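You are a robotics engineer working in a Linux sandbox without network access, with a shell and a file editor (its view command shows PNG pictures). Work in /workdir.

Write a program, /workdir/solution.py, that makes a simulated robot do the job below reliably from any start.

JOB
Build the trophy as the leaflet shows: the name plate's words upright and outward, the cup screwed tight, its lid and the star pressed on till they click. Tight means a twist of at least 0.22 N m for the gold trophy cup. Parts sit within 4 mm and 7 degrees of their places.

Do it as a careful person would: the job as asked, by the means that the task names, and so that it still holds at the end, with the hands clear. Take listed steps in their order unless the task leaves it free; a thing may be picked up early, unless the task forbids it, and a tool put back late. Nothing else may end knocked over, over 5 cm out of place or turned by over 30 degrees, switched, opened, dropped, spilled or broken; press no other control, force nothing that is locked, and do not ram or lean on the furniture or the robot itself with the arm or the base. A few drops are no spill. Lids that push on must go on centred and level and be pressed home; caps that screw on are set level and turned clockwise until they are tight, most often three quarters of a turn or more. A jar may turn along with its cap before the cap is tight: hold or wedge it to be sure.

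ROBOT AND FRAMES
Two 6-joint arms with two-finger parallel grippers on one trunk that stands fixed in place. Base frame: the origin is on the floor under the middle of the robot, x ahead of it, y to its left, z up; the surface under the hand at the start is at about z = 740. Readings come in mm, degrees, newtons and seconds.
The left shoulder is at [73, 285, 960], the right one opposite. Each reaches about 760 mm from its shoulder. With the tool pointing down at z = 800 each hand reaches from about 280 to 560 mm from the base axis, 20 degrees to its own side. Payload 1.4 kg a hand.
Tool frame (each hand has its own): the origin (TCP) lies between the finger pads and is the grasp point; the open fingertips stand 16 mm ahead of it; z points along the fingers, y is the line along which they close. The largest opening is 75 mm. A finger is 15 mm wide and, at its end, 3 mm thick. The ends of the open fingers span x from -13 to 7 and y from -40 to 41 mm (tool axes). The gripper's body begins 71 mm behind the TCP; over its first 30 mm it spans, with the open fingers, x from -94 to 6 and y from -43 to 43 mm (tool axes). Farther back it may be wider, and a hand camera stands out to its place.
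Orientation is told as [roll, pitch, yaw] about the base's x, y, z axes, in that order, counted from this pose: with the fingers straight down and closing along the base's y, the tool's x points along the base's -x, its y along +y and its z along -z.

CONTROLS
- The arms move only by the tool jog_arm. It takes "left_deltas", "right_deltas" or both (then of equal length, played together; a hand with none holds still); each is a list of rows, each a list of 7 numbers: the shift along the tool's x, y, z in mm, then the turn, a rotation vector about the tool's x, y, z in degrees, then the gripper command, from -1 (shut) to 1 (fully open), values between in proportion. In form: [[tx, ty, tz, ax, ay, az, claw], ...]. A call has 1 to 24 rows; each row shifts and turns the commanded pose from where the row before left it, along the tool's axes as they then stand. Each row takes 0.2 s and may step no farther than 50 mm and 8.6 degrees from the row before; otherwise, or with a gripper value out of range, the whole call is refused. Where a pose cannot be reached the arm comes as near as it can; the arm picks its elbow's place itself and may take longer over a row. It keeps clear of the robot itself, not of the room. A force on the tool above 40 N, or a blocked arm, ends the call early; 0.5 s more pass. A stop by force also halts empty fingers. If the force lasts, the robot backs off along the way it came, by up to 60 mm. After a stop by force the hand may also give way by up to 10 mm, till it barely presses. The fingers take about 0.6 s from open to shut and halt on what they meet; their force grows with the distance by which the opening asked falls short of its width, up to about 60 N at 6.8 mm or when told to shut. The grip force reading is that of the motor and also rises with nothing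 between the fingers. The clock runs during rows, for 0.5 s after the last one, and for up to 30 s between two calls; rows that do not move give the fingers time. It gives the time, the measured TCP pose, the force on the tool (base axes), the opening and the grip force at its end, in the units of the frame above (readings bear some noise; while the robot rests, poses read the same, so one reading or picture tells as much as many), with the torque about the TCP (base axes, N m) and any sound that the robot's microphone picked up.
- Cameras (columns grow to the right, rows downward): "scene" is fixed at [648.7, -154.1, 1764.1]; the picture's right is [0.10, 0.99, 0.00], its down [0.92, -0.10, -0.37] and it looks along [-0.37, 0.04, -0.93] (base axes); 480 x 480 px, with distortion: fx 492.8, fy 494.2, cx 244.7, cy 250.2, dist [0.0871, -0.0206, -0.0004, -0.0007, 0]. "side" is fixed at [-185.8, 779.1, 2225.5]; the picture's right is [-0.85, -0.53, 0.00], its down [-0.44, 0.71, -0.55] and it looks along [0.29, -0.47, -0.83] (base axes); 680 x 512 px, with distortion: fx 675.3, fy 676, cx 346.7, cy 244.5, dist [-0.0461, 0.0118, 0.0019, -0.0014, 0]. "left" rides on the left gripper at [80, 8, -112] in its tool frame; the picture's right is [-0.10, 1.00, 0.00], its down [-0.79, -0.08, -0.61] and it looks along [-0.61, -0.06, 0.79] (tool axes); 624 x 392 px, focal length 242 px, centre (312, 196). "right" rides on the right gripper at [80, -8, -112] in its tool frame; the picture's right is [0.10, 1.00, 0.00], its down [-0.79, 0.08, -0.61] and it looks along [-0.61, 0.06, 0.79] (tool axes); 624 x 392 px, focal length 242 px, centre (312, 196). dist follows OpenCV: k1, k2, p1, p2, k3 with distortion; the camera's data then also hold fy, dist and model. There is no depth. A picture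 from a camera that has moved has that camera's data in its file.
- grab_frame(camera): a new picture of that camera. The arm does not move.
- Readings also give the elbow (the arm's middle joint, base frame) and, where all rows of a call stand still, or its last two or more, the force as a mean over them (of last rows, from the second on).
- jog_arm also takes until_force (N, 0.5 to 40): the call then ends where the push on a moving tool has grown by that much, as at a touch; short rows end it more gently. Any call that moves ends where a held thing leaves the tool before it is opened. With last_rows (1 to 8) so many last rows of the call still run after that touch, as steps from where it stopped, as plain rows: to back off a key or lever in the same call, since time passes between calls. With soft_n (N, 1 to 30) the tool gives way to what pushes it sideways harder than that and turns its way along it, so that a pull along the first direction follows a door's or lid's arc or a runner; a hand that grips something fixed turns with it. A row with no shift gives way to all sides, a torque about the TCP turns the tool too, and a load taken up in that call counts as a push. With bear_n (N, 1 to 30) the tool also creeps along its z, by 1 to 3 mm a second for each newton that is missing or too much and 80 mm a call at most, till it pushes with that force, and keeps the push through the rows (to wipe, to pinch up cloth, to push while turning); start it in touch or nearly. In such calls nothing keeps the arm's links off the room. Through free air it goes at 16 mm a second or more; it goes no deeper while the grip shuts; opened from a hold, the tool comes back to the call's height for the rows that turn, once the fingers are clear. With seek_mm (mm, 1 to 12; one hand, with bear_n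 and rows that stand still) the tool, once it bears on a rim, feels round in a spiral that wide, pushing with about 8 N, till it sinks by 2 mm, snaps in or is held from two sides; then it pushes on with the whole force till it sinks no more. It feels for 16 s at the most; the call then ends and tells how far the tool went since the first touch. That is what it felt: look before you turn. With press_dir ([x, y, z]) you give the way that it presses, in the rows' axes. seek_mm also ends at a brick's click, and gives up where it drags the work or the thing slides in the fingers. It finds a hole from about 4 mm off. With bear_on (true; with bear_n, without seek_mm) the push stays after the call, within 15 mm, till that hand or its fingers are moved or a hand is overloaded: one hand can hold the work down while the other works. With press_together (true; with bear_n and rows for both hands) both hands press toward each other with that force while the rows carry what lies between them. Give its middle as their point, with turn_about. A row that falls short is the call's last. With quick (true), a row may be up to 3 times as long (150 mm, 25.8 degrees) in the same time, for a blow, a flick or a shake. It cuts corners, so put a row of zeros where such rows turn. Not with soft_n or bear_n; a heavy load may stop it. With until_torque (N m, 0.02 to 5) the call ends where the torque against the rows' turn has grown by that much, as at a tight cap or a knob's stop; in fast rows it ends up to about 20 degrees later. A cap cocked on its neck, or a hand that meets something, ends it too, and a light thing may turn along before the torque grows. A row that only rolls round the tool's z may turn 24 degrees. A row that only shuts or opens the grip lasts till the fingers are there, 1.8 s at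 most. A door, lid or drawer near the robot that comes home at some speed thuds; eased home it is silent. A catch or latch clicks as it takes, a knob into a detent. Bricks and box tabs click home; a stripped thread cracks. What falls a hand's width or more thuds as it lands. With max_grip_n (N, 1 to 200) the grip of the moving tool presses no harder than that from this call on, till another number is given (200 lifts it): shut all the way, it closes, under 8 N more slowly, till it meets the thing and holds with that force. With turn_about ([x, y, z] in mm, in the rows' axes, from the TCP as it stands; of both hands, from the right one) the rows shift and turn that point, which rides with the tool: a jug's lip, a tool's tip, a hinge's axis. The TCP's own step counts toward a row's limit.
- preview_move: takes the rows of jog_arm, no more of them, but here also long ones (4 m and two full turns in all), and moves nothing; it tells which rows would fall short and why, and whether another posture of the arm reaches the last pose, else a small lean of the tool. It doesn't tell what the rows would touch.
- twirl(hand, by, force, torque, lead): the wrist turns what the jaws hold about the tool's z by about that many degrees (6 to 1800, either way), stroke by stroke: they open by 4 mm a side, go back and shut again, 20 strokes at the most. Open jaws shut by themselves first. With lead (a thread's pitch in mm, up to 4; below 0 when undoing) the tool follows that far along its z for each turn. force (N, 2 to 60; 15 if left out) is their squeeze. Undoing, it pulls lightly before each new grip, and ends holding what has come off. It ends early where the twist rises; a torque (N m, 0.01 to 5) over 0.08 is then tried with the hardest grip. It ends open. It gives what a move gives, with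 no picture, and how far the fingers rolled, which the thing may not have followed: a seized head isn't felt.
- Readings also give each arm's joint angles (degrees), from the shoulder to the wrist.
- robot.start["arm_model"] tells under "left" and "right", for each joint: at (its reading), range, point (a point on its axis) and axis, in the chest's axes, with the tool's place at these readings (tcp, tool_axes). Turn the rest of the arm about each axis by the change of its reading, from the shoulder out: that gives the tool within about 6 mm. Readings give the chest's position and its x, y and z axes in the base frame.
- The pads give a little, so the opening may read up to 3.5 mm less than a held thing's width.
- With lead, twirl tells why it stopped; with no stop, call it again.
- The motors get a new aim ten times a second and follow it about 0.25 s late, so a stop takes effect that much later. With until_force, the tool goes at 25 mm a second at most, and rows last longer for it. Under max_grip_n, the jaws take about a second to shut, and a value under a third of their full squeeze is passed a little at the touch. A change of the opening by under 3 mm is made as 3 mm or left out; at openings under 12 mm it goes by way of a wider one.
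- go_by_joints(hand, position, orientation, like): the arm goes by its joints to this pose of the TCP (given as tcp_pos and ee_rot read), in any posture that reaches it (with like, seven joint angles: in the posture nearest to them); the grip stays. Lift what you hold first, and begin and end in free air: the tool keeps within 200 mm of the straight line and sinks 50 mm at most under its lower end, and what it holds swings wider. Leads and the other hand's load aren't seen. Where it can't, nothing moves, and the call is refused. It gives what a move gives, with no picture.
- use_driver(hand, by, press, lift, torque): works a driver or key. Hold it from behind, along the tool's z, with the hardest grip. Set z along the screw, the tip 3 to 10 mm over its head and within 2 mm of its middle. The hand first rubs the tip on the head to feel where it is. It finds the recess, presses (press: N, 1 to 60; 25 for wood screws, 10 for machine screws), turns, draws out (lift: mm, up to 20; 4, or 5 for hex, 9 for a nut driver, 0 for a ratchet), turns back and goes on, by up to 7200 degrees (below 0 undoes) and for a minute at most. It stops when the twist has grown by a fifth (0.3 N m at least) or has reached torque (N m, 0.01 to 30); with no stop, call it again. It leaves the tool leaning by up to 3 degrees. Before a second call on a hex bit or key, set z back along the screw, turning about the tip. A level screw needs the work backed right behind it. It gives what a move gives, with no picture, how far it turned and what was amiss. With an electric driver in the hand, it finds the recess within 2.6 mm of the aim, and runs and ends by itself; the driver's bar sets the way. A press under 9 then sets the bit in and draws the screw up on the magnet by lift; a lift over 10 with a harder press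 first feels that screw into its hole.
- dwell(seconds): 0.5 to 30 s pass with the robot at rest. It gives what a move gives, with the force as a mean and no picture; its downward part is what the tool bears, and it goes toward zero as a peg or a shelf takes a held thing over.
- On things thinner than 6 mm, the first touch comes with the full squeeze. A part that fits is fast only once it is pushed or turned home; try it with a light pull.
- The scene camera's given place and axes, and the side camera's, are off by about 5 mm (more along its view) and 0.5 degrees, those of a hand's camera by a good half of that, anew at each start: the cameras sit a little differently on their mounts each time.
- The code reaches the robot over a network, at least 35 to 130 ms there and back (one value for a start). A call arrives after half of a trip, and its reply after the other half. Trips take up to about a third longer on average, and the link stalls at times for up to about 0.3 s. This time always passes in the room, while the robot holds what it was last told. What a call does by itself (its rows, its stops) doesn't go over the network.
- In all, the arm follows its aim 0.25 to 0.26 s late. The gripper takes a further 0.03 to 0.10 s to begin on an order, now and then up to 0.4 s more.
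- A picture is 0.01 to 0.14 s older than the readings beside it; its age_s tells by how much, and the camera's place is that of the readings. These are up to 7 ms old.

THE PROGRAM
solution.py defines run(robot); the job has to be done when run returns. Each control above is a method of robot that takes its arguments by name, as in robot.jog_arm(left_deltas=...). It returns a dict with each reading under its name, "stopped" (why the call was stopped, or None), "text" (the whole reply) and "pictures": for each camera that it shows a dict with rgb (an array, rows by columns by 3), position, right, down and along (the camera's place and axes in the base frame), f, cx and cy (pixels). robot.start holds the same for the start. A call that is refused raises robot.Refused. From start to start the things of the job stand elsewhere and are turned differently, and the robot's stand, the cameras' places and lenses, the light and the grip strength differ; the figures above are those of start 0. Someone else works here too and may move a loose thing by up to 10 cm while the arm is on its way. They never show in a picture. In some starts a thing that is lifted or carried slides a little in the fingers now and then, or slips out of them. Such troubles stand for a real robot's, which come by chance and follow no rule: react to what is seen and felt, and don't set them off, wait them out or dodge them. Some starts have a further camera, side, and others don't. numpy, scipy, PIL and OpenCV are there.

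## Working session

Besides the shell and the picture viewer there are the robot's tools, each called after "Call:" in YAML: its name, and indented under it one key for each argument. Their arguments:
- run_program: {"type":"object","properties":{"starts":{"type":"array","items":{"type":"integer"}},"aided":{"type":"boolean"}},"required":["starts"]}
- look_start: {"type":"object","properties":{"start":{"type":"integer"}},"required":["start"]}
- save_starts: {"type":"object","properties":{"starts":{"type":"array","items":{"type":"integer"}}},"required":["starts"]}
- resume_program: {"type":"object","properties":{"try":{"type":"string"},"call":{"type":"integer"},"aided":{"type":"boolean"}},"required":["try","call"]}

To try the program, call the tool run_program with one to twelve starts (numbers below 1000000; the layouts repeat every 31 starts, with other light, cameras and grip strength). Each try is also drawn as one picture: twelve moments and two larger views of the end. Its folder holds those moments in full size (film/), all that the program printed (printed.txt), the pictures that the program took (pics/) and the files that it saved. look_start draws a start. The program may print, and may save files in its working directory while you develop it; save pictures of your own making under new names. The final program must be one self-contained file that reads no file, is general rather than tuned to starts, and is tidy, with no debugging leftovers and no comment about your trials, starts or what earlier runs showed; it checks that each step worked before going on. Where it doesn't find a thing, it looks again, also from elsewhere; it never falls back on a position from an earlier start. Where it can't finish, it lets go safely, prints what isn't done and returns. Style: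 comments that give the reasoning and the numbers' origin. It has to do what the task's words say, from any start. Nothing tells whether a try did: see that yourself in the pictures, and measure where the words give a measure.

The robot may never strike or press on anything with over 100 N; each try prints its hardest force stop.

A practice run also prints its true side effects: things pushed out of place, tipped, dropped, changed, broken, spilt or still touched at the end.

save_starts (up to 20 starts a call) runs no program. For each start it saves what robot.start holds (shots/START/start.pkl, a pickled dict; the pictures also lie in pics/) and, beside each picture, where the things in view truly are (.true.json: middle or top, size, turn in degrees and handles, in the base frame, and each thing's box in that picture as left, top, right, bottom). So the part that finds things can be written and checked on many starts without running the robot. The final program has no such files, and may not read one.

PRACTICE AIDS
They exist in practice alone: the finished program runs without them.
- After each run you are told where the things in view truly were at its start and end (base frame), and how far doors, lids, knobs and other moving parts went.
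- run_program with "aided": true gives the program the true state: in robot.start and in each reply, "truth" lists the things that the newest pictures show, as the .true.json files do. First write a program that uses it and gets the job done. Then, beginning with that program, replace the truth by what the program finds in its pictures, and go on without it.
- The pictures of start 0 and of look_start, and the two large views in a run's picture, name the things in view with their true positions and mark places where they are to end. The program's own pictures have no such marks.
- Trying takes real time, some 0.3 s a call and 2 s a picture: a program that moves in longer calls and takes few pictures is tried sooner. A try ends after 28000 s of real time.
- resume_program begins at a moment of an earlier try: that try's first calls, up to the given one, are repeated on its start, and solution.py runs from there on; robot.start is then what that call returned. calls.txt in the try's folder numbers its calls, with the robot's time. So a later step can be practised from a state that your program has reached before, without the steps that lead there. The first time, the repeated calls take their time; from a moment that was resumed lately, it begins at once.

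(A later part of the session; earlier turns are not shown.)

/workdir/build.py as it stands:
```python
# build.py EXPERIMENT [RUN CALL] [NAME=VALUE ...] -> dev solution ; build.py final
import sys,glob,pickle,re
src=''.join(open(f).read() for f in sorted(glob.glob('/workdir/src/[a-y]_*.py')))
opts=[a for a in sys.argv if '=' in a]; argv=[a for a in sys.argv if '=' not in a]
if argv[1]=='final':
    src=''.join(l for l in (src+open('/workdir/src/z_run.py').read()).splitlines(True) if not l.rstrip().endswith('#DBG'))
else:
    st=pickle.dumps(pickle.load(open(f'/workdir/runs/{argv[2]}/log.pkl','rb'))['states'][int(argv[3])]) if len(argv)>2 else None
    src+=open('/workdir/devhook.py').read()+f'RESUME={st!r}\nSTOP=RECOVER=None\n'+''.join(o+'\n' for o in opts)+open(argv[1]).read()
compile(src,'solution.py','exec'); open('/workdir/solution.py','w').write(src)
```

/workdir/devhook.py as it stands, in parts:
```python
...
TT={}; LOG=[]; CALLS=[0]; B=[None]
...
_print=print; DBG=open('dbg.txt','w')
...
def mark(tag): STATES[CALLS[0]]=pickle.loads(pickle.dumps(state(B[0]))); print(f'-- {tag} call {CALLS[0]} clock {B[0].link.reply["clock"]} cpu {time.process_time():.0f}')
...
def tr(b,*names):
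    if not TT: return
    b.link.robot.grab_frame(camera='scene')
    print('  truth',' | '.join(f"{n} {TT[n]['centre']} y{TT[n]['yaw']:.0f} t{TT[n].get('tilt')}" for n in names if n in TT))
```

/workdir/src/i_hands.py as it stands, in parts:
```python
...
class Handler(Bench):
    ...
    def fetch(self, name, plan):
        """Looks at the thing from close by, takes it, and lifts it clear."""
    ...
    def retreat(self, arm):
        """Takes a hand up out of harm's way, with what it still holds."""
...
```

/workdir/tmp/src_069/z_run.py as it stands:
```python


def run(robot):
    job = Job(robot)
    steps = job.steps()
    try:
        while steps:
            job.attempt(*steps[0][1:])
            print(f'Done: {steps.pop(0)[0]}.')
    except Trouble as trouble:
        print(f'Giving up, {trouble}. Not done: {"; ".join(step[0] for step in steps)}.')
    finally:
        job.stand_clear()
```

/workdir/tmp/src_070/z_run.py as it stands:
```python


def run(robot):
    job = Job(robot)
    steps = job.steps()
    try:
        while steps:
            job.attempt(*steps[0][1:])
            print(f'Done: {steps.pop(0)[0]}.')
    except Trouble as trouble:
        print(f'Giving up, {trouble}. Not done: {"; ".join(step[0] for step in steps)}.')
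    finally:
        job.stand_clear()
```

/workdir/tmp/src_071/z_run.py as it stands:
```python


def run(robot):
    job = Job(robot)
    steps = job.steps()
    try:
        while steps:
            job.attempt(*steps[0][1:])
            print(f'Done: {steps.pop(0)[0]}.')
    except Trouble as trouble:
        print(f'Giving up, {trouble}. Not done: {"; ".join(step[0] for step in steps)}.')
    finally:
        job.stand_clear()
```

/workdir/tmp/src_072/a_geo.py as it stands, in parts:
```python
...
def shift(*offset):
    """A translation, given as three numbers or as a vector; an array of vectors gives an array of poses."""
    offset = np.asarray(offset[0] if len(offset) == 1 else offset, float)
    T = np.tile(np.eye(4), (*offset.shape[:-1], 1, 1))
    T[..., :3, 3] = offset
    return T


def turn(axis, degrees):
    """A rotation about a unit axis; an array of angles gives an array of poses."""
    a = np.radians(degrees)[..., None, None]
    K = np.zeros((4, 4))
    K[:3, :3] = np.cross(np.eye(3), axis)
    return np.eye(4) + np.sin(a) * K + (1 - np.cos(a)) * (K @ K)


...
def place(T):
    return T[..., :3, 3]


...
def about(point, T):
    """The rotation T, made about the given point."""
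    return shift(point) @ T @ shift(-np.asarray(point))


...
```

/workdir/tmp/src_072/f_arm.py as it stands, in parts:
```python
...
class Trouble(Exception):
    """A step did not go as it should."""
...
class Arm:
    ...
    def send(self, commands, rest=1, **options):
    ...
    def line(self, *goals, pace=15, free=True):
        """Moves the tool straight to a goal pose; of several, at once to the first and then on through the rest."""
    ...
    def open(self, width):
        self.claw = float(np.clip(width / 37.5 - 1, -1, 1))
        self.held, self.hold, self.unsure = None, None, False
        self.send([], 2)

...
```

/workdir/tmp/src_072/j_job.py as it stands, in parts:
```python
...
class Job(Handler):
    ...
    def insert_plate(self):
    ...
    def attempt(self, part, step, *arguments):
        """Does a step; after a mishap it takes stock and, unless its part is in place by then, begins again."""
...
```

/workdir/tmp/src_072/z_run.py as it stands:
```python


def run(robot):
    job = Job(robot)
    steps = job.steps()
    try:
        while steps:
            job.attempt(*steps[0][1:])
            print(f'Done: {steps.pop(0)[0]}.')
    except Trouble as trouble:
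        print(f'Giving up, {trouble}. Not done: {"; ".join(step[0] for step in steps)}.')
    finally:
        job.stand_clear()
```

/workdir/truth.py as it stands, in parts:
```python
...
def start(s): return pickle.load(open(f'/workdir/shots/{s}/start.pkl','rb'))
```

```bash
cd /workdir && cat > x17.py <<'EOF'
def experiment(b):
    b.attempt(None,b.survey); mark('kit found')
    rng=np.random.default_rng(int(abs(b.link.robot.start['left_tcp_pos'][0])*10))
    first=[1]
    def step():
        if not first: return b.insert_plate()
        first.pop()
        P=b.poses['plate']
        plan=b.plan('plate',(shift(30*Z)@P)[None],rises=(0,30))
        b.fetch('plate',plan); a=plan.arm
        off=np.array([rng.uniform(-10,40),rng.uniform(-14,14),rng.choice([0,0,15,40,70])])
        if rng.random()<.15: a.line(shift(-16*Z)@a.pose,pace=4,free=False)
        else: a.line(shift(P[:3,:3]@off)@about(place(a.pose),turn(Z,rng.uniform(-30,30)))@a.pose)
        b.lost_at=place(a.pose); a.open(75); a.send([],3); b.retreat(a); tr(b,'plate','stand')
        _print(TT['plate']['centre'],TT['plate']['tilt'],TT['stand']['centre'])
        raise Trouble('dropped on purpose')
    b.attempt('plate',step); mark('plate'); _print('ALL DONE')
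EOF
python build.py x17.py
```

```text
(no output)
```

Call:
run_program:
  starts: [0,1,2,4,5,6,8,9,10,12,13,14]
  aided: true

```text
start 0: the program ran to its end; ended at 414 s after 228 calls; force stops 0; side effects: none; picture: runs/075_start0/film.png
truly, at the start (base frame, mm): trophy base middle [336.0, -165.0, 824.0], turned -98.0 degrees; silver name plate middle [467.0, 98.0, 763.0], turned -94.0 degrees; white marble drum middle [492.0, -93.0, 749.0], turned -76.0 degrees; gold column dish middle [357.0, -427.0, 746.0], turned -138.0 degrees; blue column middle [388.0, -14.0, 775.0], turned -54.0 degrees; silver column top middle [494.0, -198.0, 748.0], turned 39.0 degrees; gold cup stem middle [370.0, 119.0, 754.0], turned 31.0 degrees; gold trophy cup middle [231.0, -478.0, 769.0], turned -164.0 degrees; gold cup lid middle [263.0, -345.0, 755.0], turned -144.0 degrees; red star middle [226.0, 285.0, 746.0], turned -9.0 degrees; parts stand middle [466.0, 73.0, 747.0], turned -94.0 degrees; leaflet middle [663.0, -20.0, 873.0], turned -90.0 degrees
truly, at the end (base frame, mm): trophy base middle [324.0, -159.0, 824.0], turned -30.0 degrees; silver name plate middle [301.0, -197.0, 764.0], turned -30.0 degrees; white marble drum middle [492.0, -93.0, 749.0], turned -76.0 degrees; gold column dish middle [357.0, -427.0, 746.0], turned -138.0 degrees; blue column middle [388.0, -14.0, 775.0], turned -54.0 degrees; silver column top middle [494.0, -198.0, 748.0], turned 39.0 degrees; gold cup stem middle [370.0, 119.0, 754.0], turned 31.0 degrees; gold trophy cup middle [231.0, -478.0, 769.0], turned -164.0 degrees; gold cup lid middle [263.0, -345.0, 755.0], turned -144.0 degrees; red star middle [226.0, 285.0, 746.0], turned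 -9.0 degrees; parts stand middle [466.0, 73.0, 747.0], turned -94.0 degrees; leaflet middle [663.0, -20.0, 873.0], turned -90.0 degrees
[418.0, 69.0, 741.0] 90 [466.0, 73.0, 747.0]
ALL DONE

start 1: the program ran to its end; ended at 930 s after 506 calls; force stops 1, the hardest at 40 N; side effects: none; picture: runs/075_start1/film.png
truly, at the start (base frame, mm): trophy base middle [224.0, -150.0, 824.0], turned 44.0 degrees; silver name plate middle [503.0, 53.0, 763.0], turned -122.0 degrees; white marble drum middle [286.0, 10.0, 749.0], turned 126.0 degrees; gold column dish middle [229.0, -316.0, 746.0], turned -61.0 degrees; blue column middle [481.0, -102.0, 775.0], turned 111.0 degrees; silver column top middle [361.0, -159.0, 748.0], turned -65.0 degrees; gold cup stem middle [290.0, 170.0, 754.0], turned 14.0 degrees; gold trophy cup middle [366.0, -302.0, 769.0], turned 15.0 degrees; gold cup lid middle [474.0, -217.0, 755.0], turned -163.0 degrees; red star middle [491.0, 161.0, 746.0], turned 47.0 degrees; parts stand middle [490.0, 31.0, 747.0], turned -122.0 degrees; leaflet middle [675.0, -186.0, 873.0], turned -89.0 degrees
truly, at the end (base frame, mm): trophy base middle [232.0, -114.0, 824.0], turned -1.0 degrees; silver name plate middle [231.0, -158.0, 764.0], turned -1.0 degrees; white marble drum middle [286.0, 10.0, 749.0], turned 126.0 degrees; gold column dish middle [229.0, -316.0, 746.0], turned -61.0 degrees; blue column middle [481.0, -102.0, 775.0], turned 111.0 degrees; silver column top middle [361.0, -159.0, 748.0], turned -65.0 degrees; gold cup stem middle [290.0, 170.0, 754.0], turned 14.0 degrees; gold trophy cup middle [366.0, -302.0, 769.0], turned 15.0 degrees; gold cup lid middle [474.0, -217.0, 755.0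], turned -163.0 degrees; red star middle [491.0, 161.0, 746.0], turned 47.0 degrees; parts stand middle [488.0, 33.0, 747.0], turned -122.0 degrees
[502.0, 53.0, 763.0] 0 [489.0, 32.0, 747.0]
ALL DONE

start 2: the program ran to its end; ended at 355 s after 196 calls; force stops 0; side effects: none; picture: runs/075_start2/film.png
truly, at the start (base frame, mm): trophy base middle [352.0, -35.0, 824.0], turned -110.0 degrees; silver name plate middle [490.0, 82.0, 763.0], turned -117.0 degrees; white marble drum middle [585.0, 203.0, 749.0], turned 88.0 degrees; gold column dish middle [387.0, -370.0, 746.0], turned 35.0 degrees; blue column middle [484.0, -106.0, 775.0], turned 40.0 degrees; silver column top middle [479.0, -493.0, 748.0], turned -139.0 degrees; gold cup stem middle [270.0, 204.0, 754.0], turned 130.0 degrees; gold trophy cup middle [353.0, -192.0, 769.0], turned 178.0 degrees; gold cup lid middle [482.0, -284.0, 755.0], turned 4.0 degrees; red star middle [478.0, -183.0, 746.0], turned 51.0 degrees; parts stand middle [479.0, 60.0, 747.0], turned -117.0 degrees; leaflet middle [712.0, -162.0, 873.0], turned -92.0 degrees
truly, at the end (base frame, mm): trophy base middle [262.0, -55.0, 824.0], turned -180.0 degrees; silver name plate middle [263.0, -10.0, 764.0], turned -180.0 degrees; white marble drum middle [585.0, 203.0, 749.0], turned 88.0 degrees; gold column dish middle [387.0, -370.0, 746.0], turned 35.0 degrees; blue column middle [484.0, -106.0, 775.0], turned 40.0 degrees; silver column top middle [479.0, -493.0, 748.0], turned -139.0 degrees; gold cup stem middle [270.0, 204.0, 754.0], turned 130.0 degrees; gold trophy cup middle [353.0, -192.0, 769.0], turned 178.0 degrees; gold cup lid middle [482.0, -284.0, 755.0], turned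 4.0 degrees; red star middle [478.0, -183.0, 746.0], turned 51.0 degrees; parts stand middle [477.0, 60.0, 747.0], turned -117.0 degrees
[474.0, 135.0, 748.0] 112 [477.0, 61.0, 747.0]
ALL DONE

start 4: the program ran to its end; ended at 359 s after 194 calls; force stops 0; side effects: none; picture: runs/075_start4/film.png
truly, at the start (base frame, mm): trophy base middle [280.0, -112.0, 824.0], turned -68.0 degrees; silver name plate middle [452.0, 154.0, 763.0], turned -88.0 degrees; white marble drum middle [384.0, 172.0, 749.0], turned 93.0 degrees; gold column dish middle [462.0, -328.0, 746.0], turned -117.0 degrees; blue column middle [265.0, 433.0, 775.0], turned 2.0 degrees; silver column top middle [451.0, -88.0, 748.0], turned 149.0 degrees; gold cup stem middle [216.0, 178.0, 754.0], turned -50.0 degrees; gold trophy cup middle [401.0, -167.0, 769.0], turned -88.0 degrees; gold cup lid middle [330.0, 5.0, 755.0], turned 27.0 degrees; red star middle [468.0, 3.0, 746.0], turned 60.0 degrees; parts stand middle [454.0, 129.0, 747.0], turned -88.0 degrees; leaflet middle [646.0, -21.0, 873.0], turned -88.0 degrees
truly, at the end (base frame, mm): trophy base middle [246.0, -119.0, 824.0], turned -3.0 degrees; silver name plate middle [245.0, -163.0, 764.0], turned -2.0 degrees; white marble drum middle [378.0, 169.0, 749.0], turned 88.0 degrees; gold column dish middle [462.0, -328.0, 746.0], turned -117.0 degrees; blue column middle [265.0, 433.0, 775.0], turned 2.0 degrees; silver column top middle [451.0, -88.0, 748.0], turned 149.0 degrees; gold cup stem middle [216.0, 178.0, 754.0], turned -50.0 degrees; gold trophy cup middle [401.0, -167.0, 769.0], turned -88.0 degrees; gold cup lid middle [330.0, 5.0, 755.0], turned 27.0 degrees; red star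 middle [468.0, 3.0, 746.0], turned 60.0 degrees; parts stand middle [453.0, 127.0, 747.0], turned -88.0 degrees
[426.0, 141.0, 752.0] 117 [453.0, 127.0, 747.0]
ALL DONE

start 5: the program ran to its end; ended at 328 s after 189 calls; force stops 0; side effects: tr base is still touched; tr plate is still touched; picture: runs/075_start5/film.png
truly, at the start (base frame, mm): trophy base middle [628.0, 55.0, 824.0], turned -88.0 degrees; silver name plate middle [617.0, 242.0, 763.0], turned -104.0 degrees; white marble drum middle [428.0, 23.0, 749.0], turned -159.0 degrees; gold column dish middle [461.0, -132.0, 746.0], turned -54.0 degrees; blue column middle [517.0, 318.0, 775.0], turned 146.0 degrees; silver column top middle [568.0, -102.0, 748.0], turned -6.0 degrees; gold cup stem middle [425.0, 262.0, 754.0], turned -11.0 degrees; gold trophy cup middle [467.0, 145.0, 769.0], turned -30.0 degrees; gold cup lid middle [554.0, -313.0, 755.0], turned -35.0 degrees; red star middle [381.0, 121.0, 746.0], turned -58.0 degrees; parts stand middle [612.0, 217.0, 747.0], turned -104.0 degrees
truly, at the end (base frame, mm): trophy base middle [574.0, 17.0, 825.0], turned -105.0 degrees; silver name plate middle [314.0, 401.0, 1048.0], turned -67.0 degrees; white marble drum middle [428.0, 23.0, 749.0], turned -159.0 degrees; gold column dish middle [461.0, -132.0, 746.0], turned -54.0 degrees; blue column middle [517.0, 318.0, 775.0], turned 146.0 degrees; silver column top middle [568.0, -102.0, 748.0], turned -6.0 degrees; gold cup stem middle [425.0, 262.0, 754.0], turned -11.0 degrees; gold trophy cup middle [467.0, 145.0, 769.0], turned -30.0 degrees; gold cup lid middle [554.0, -313.0, 755.0], turned -35.0 degrees; red star middle [381.0, 121.0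, 746.0], turned -58.0 degrees; leaflet middle [800.0, 77.0, 873.0], turned -89.0 degrees; parts stand middle [611.0, 217.0, 747.0], turned -104.0 degrees
[576.0, 231.0, 748.0] 113 [611.0, 217.0, 747.0]
experiment>attempt Trouble('too many mishaps')

start 6: the program ran to its end; ended at 345 s after 191 calls; force stops 0; side effects: tr base is still touched; tr plate is still touched; picture: runs/075_start6/film.png
truly, at the start (base frame, mm): trophy base middle [512.0, -230.0, 824.0], turned 1.0 degrees; silver name plate middle [549.0, -47.0, 763.0], turned -66.0 degrees; white marble drum middle [460.0, 166.0, 749.0], turned -95.0 degrees; gold column dish middle [481.0, -345.0, 746.0], turned 18.0 degrees; blue column middle [331.0, -42.0, 775.0], turned -104.0 degrees; silver column top middle [445.0, -465.0, 748.0], turned -33.0 degrees; gold cup stem middle [354.0, 62.0, 754.0], turned 65.0 degrees; gold trophy cup middle [456.0, -56.0, 769.0], turned -102.0 degrees; gold cup lid middle [378.0, -211.0, 755.0], turned -113.0 degrees; red star middle [447.0, 56.0, 746.0], turned 156.0 degrees; parts stand middle [559.0, -70.0, 747.0], turned -66.0 degrees
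truly, at the end (base frame, mm): trophy base middle [491.0, -212.0, 825.0], turned -18.0 degrees; silver name plate middle [309.0, -400.0, 1048.0], turned -113.0 degrees; white marble drum middle [460.0, 166.0, 749.0], turned -95.0 degrees; gold column dish middle [481.0, -345.0, 746.0], turned 18.0 degrees; blue column middle [331.0, -42.0, 775.0], turned -104.0 degrees; silver column top middle [445.0, -465.0, 748.0], turned -33.0 degrees; gold cup stem middle [354.0, 62.0, 754.0], turned 65.0 degrees; gold trophy cup middle [453.0, -57.0, 769.0], turned -102.0 degrees; gold cup lid middle [378.0, -211.0, 755.0], turned -113.0 degrees; red star middle [447.0, 56.0, 746.0], turned 156.0 degrees; parts stand middle [558.0, -70.0, 747.0], turned -66.0 degrees; leaflet middle [754.0, -146.0, 873.0], turned -83.0 degrees
[504.0, -99.0, 741.0] 90 [558.0, -70.0, 747.0]
experiment>attempt Trouble('too many mishaps')

start 8: the program ran to its end; ended at 325 s after 170 calls; force stops 0; side effects: none; picture: runs/075_start8/film.png
truly, at the start (base frame, mm): trophy base middle [316.0, -122.0, 824.0], turned 13.0 degrees; silver name plate middle [580.0, 2.0, 763.0], turned -71.0 degrees; white marble drum middle [336.0, 79.0, 749.0], turned 4.0 degrees; gold column dish middle [489.0, -349.0, 746.0], turned -119.0 degrees; blue column middle [456.0, 321.0, 775.0], turned 109.0 degrees; silver column top middle [361.0, -422.0, 748.0], turned -136.0 degrees; gold cup stem middle [448.0, -67.0, 754.0], turned 97.0 degrees; gold trophy cup middle [464.0, -247.0, 769.0], turned 40.0 degrees; gold cup lid middle [614.0, -383.0, 755.0], turned -8.0 degrees; red star middle [567.0, -265.0, 746.0], turned -158.0 degrees; parts stand middle [589.0, -21.0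, 747.0], turned -71.0 degrees
truly, at the end (base frame, mm): trophy base middle [316.0, -122.0, 824.0], turned 11.0 degrees; silver name plate middle [324.0, -165.0, 764.0], turned 11.0 degrees; white marble drum middle [336.0, 79.0, 749.0], turned 4.0 degrees; gold column dish middle [489.0, -349.0, 746.0], turned -119.0 degrees; blue column middle [456.0, 321.0, 775.0], turned 109.0 degrees; silver column top middle [361.0, -422.0, 748.0], turned -136.0 degrees; gold cup stem middle [448.0, -67.0, 754.0], turned 97.0 degrees; gold trophy cup middle [464.0, -247.0, 769.0], turned 40.0 degrees; gold cup lid middle [614.0, -383.0, 755.0], turned -8.0 degrees; red star middle [567.0, -265.0, 746.0], turned -158.0 degrees; parts stand middle [589.0, -21.0, 747.0], turned -71.0 degrees
[542.0, -26.0, 741.0] 90 [589.0, -21.0, 747.0]
ALL DONE

start 9: the program ran to its end; ended at 391 s after 208 calls; force stops 0; side effects: none; picture: runs/075_start9/film.png
truly, at the start (base frame, mm): trophy base middle [412.0, 34.0, 824.0], turned 174.0 degrees; silver name plate middle [661.0, 16.0, 763.0], turned -73.0 degrees; white marble drum middle [446.0, -225.0, 749.0], turned 159.0 degrees; gold column dish middle [562.0, -49.0, 746.0], turned -163.0 degrees; blue column middle [575.0, 187.0, 775.0], turned -39.0 degrees; silver column top middle [565.0, -454.0, 748.0], turned -41.0 degrees; gold cup stem middle [465.0, -87.0, 754.0], turned 45.0 degrees; gold trophy cup middle [576.0, -311.0, 769.0], turned 152.0 degrees; gold cup lid middle [664.0, -156.0, 755.0], turned 167.0 degrees; red star middle [498.0, 219.0, 746.0], turned -85.0 degrees; parts stand middle [669.0, -8.0, 747.0], turned -73.0 degrees
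truly, at the end (base frame, mm): trophy base middle [412.0, 34.0, 824.0], turned 176.0 degrees; silver name plate middle [416.0, 78.0, 764.0], turned 175.0 degrees; white marble drum middle [446.0, -225.0, 749.0], turned 159.0 degrees; gold column dish middle [562.0, -49.0, 746.0], turned -163.0 degrees; blue column middle [575.0, 187.0, 775.0], turned -39.0 degrees; silver column top middle [565.0, -454.0, 748.0], turned -41.0 degrees; gold cup stem middle [465.0, -87.0, 754.0], turned 45.0 degrees; gold trophy cup middle [576.0, -311.0, 769.0], turned 152.0 degrees; gold cup lid middle [664.0, -156.0, 755.0], turned 167.0 degrees; red star middle [498.0, 219.0, 746.0], turned -85.0 degrees; parts stand middle [668.0, -7.0, 747.0], turned -74.0 degrees
[627.0, -5.0, 741.0] 90 [668.0, -7.0, 747.0]
ALL DONE

start 10: the program ran to its end; ended at 1293 s after 760 calls; force stops 0; side effects: tr plate is still touched; picture: runs/075_start10/film.png
truly, at the start (base frame, mm): trophy base middle [545.0, -64.0, 824.0], turned -177.0 degrees; silver name plate middle [635.0, 188.0, 763.0], turned -92.0 degrees; white marble drum middle [395.0, 49.0, 749.0], turned 31.0 degrees; gold column dish middle [401.0, -56.0, 746.0], turned 87.0 degrees; blue column middle [438.0, 237.0, 775.0], turned 73.0 degrees; silver column top middle [525.0, -343.0, 748.0], turned 171.0 degrees; gold cup stem middle [499.0, 141.0, 754.0], turned 50.0 degrees; gold trophy cup middle [550.0, 66.0, 769.0], turned 164.0 degrees; gold cup lid middle [511.0, -221.0, 755.0], turned -90.0 degrees; red star middle [584.0, 316.0, 746.0], turned 112.0 degrees; parts stand middle [635.0, 163.0, 747.0], turned -92.0 degrees
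truly, at the end (base frame, mm): trophy base middle [390.0, -174.0, 824.0], turned 164.0 degrees; silver name plate middle [306.0, -405.0, 1052.0], turned -113.0 degrees; white marble drum middle [395.0, 49.0, 749.0], turned 31.0 degrees; gold column dish middle [401.0, -56.0, 746.0], turned 87.0 degrees; blue column middle [438.0, 237.0, 775.0], turned 73.0 degrees; silver column top middle [525.0, -343.0, 748.0], turned 171.0 degrees; gold cup stem middle [499.0, 141.0, 754.0], turned 50.0 degrees; gold trophy cup middle [550.0, 66.0, 769.0], turned 164.0 degrees; gold cup lid middle [511.0, -221.0, 755.0], turned -90.0 degrees; red star middle [584.0, 316.0, 746.0], turned 112.0 degrees; parts stand middle [633.0, 163.0, 747.0], turned -92.0 degrees
[623.0, 172.0, 755.0] 90 [633.0, 163.0, 747.0]
experiment>attempt Trouble('too many mishaps')

start 12: the program ran to its end; ended at 330 s after 171 calls; force stops 0; side effects: none; picture: runs/075_start12/film.png
truly, at the start (base frame, mm): trophy base middle [529.0, -82.0, 824.0], turned 22.0 degrees; silver name plate middle [574.0, 159.0, 763.0], turned -75.0 degrees; white marble drum middle [326.0, 222.0, 749.0], turned -86.0 degrees; gold column dish middle [443.0, 43.0, 746.0], turned -104.0 degrees; blue column middle [536.0, 362.0, 775.0], turned 158.0 degrees; silver column top middle [401.0, -125.0, 748.0], turned -68.0 degrees; gold cup stem middle [329.0, -21.0, 754.0], turned 33.0 degrees; gold trophy cup middle [471.0, -226.0, 769.0], turned 165.0 degrees; gold cup lid middle [286.0, -260.0, 755.0], turned 143.0 degrees; red star middle [381.0, 326.0, 746.0], turned 140.0 degrees; parts stand middle [581.0, 135.0, 747.0], turned -75.0 degrees; leaflet middle [741.0, -61.0,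 873.0], turned -91.0 degrees
truly, at the end (base frame, mm): trophy base middle [253.0, 108.0, 824.0], turned -2.0 degrees; silver name plate middle [251.0, 64.0, 764.0], turned -1.0 degrees; white marble drum middle [326.0, 222.0, 749.0], turned -86.0 degrees; gold column dish middle [443.0, 43.0, 746.0], turned -104.0 degrees; blue column middle [536.0, 362.0, 775.0], turned 158.0 degrees; silver column top middle [401.0, -125.0, 748.0], turned -68.0 degrees; gold cup stem middle [329.0, -21.0, 754.0], turned 33.0 degrees; gold trophy cup middle [471.0, -226.0, 769.0], turned 165.0 degrees; gold cup lid middle [286.0, -260.0, 755.0], turned 143.0 degrees; red star middle [381.0, 326.0, 746.0], turned 140.0 degrees; parts stand middle [579.0, 133.0, 747.0], turned -75.0 degrees
[569.0, 131.0, 755.0] 90 [579.0, 133.0, 747.0]
ALL DONE

start 13: the program ran to its end; ended at 304 s after 160 calls; force stops 0; side effects: none; picture: runs/075_start13/film.png
truly, at the start (base frame, mm): trophy base middle [587.0, 61.0, 824.0], turned -32.0 degrees; silver name plate middle [577.0, 260.0, 763.0], turned -88.0 degrees; white marble drum middle [483.0, 336.0, 749.0], turned 107.0 degrees; gold column dish middle [548.0, -61.0, 746.0], turned 89.0 degrees; blue column middle [475.0, 133.0, 775.0], turned 23.0 degrees; silver column top middle [560.0, -187.0, 748.0], turned -173.0 degrees; gold cup stem middle [351.0, 108.0, 754.0], turned 27.0 degrees; gold trophy cup middle [388.0, -242.0, 769.0], turned 19.0 degrees; gold cup lid middle [572.0, -286.0, 755.0], turned -120.0 degrees; red star middle [677.0, 272.0, 746.0], turned -20.0 degrees
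truly, at the end (base frame, mm): trophy base middle [346.0, -120.0, 824.0], turned -150.0 degrees; silver name plate middle [324.0, -82.0, 764.0], turned -150.0 degrees; white marble drum middle [483.0, 336.0, 749.0], turned 107.0 degrees; gold column dish middle [548.0, -61.0, 746.0], turned 89.0 degrees; blue column middle [475.0, 133.0, 775.0], turned 23.0 degrees; silver column top middle [560.0, -187.0, 748.0], turned -173.0 degrees; gold cup stem middle [351.0, 108.0, 754.0], turned 27.0 degrees; gold trophy cup middle [388.0, -242.0, 769.0], turned 19.0 degrees; gold cup lid middle [572.0, -286.0, 755.0], turned -120.0 degrees; red star middle [677.0, 272.0, 746.0], turned -20.0 degrees; parts stand middle [576.0, 234.0, 747.0], turned -88.0 degrees
[574.0, 259.0, 763.0] 2 [576.0, 234.0, 747.0]
ALL DONE

start 14: the program ran to its end; ended at 361 s after 194 calls; force stops 0; side effects: none; picture: runs/075_start14/film.png
truly, at the start (base frame, mm): trophy base middle [456.0, -114.0, 824.0], turned 177.0 degrees; silver name plate middle [467.0, 117.0, 763.0], turned -78.0 degrees; white marble drum middle [421.0, 256.0, 749.0], turned -167.0 degrees; gold column dish middle [259.0, -124.0, 746.0], turned -162.0 degrees; blue column middle [551.0, 202.0, 775.0], turned 79.0 degrees; silver column top middle [268.0, 60.0, 748.0], turned 138.0 degrees; gold cup stem middle [388.0, -2.0, 754.0], turned 80.0 degrees; gold trophy cup middle [421.0, -275.0, 769.0], turned 95.0 degrees; gold cup lid middle [290.0, -35.0, 755.0], turned 165.0 degrees; red star middle [350.0, 105.0, 746.0], turned -3.0 degrees; parts stand middle [472.0, 92.0, 747.0], turned -78.0 degrees; leaflet middle [739.0, 44.0, 873.0], turned -93.0 degrees
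truly, at the end (base frame, mm): trophy base middle [264.0, 190.0, 824.0], turned 8.0 degrees; silver name plate middle [270.0, 146.0, 764.0], turned 8.0 degrees; white marble drum middle [421.0, 256.0, 749.0], turned -167.0 degrees; gold column dish middle [259.0, -124.0, 746.0], turned -162.0 degrees; blue column middle [551.0, 202.0, 775.0], turned 79.0 degrees; silver column top middle [268.0, 60.0, 748.0], turned 138.0 degrees; gold cup stem middle [388.0, -2.0, 754.0], turned 80.0 degrees; gold trophy cup middle [421.0, -275.0, 769.0], turned 95.0 degrees; gold cup lid middle [290.0, -35.0, 755.0], turned 165.0 degrees; red star middle [350.0, 105.0, 746.0], turned -3.0 degrees; parts stand middle [472.0, 91.0, 747.0], turned -78.0 degrees
[435.0, 109.0, 750.0] 110 [472.0, 91.0, 747.0]
ALL DONE
```

```bash
cd /workdir && ls && ls src && wc -l src/*.py && for s in 5 6 10 1; do echo "== $s"; grep -n Mishap runs/075_start$s/dbg.txt | head -20; done
```

```text
build.py
cal1.py
cal2.py
cal3.py
cal4.py
dev.py
dev2.py
devhook.py
ed.py
ex1.py
ex10.py
ex11.py
ex12.py
ex13.py
ex14.py
ex15.py
ex16.py
ex2.py
ex3.py
ex4.py
ex5.py
ex6.py
ex7.py
ex8.py
ex9.py
kin.py
kin2.py
lab.py
mont.py
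pics
runs
seg0.py
sh.py
shots
show.sh
solution.py
src
start0
summ.py
tmp
truth.py
vis0.py
x1.py
x10.py
x11.py
x12.py
x13.py
x14.py
x15.py
x16.py
x17.py
x2.py
x3.py
x4.py
x5.py
x6.py
x7.py
x8.py
x9.py
a_geo.py
b_shapes.py
c_parts.py
d_view.py
e_find.py
f_arm.py
g_room.py
h_bench.py
i_hands.py
j_job.py
z_run.py
   154 src/a_geo.py
   162 src/b_shapes.py
    76 src/c_parts.py
   201 src/d_view.py
   250 src/e_find.py
   202 src/f_arm.py
   160 src/g_room.py
   395 src/h_bench.py
   413 src/i_hands.py
   469 src/j_job.py
    13 src/z_run.py
  2495 total
== 5
6:[74] Mishap: dropped on purpose.
59:[158] Mishap: the right arm stopped: stopped in row 7 (right hand): the arm was blocked; the commanded pose is now the measured one.
65:[163] Mishap: the right arm stopped: stopped in row 13 (right hand): the arm was blocked; the commanded pose is now the measured one.
71:[168] Mishap: the right arm stopped: stopped in row 7 (right hand): the arm was blocked; the commanded pose is now the measured one.
77:[173] Mishap: the right arm stopped: stopped in row 6 (right hand): the arm was blocked; the commanded pose is now the measured one.
83:[178] Mishap: the right arm stopped: stopped in row 6 (right hand): the arm was blocked; the commanded pose is now the measured one.
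89:[183] Mishap: the right arm stopped: stopped in row 6 (right hand): the arm was blocked; the commanded pose is now the measured one.
95:[188] Mishap: the right arm stopped: stopped in row 6 (right hand): the arm was blocked; the commanded pose is now the measured one.
== 6
6:[75] Mishap: dropped on purpose.
55:[166] Mishap: the left arm stopped: stopped in row 7 (left hand): the arm was blocked; the commanded pose is now the measured one.
61:[170] Mishap: the left arm stopped: stopped in row 10 (left hand): the arm was blocked; the commanded pose is now the measured one.
67:[174] Mishap: the left arm stopped: stopped in row 6 (left hand): the arm was blocked; the commanded pose is now the measured one.
73:[178] Mishap: the left arm stopped: stopped in row 6 (left hand): the arm was blocked; the commanded pose is now the measured one.
79:[182] Mishap: the left arm stopped: stopped in row 6 (left hand): the arm was blocked; the commanded pose is now the measured one.
85:[186] Mishap: the left arm stopped: stopped in row 7 (left hand): the arm was blocked; the commanded pose is now the measured one.
91:[190] Mishap: the left arm stopped: stopped in row 7 (left hand): the arm was blocked; the commanded pose is now the measured one.
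== 10
6:[73] Mishap: dropped on purpose.
45:[115] Mishap: the plate is not where it was.
106:[234] Mishap: there is no way to bring the plate to its holder.
159:[338] Mishap: there is no way to bring the plate to its holder.
212:[443] Mishap: there is no way to bring the plate to its holder.
265:[549] Mishap: there is no way to bring the plate to its holder.
318:[654] Mishap: there is no way to bring the plate to its holder.
371:[759] Mishap: there is no way to bring the plate to its holder.
== 1
6:[73] Mishap: dropped on purpose.
73:[148] Mishap: the left arm stopped: left hand out of reach, approached as far as the arm can.
78:[157] Mishap: the left arm stopped: stopped in row 24 (left hand): the held thing left the tool; the commanded pose is now the measured one.
168:[256] Mishap: the plate is not where it was.
283:[414] Mishap: the right arm stopped: stopped in row 5 (right hand): the force on the tool passed its limit at 40 N (the readings are from after the stop); the commanded pose is now the measured one.
```

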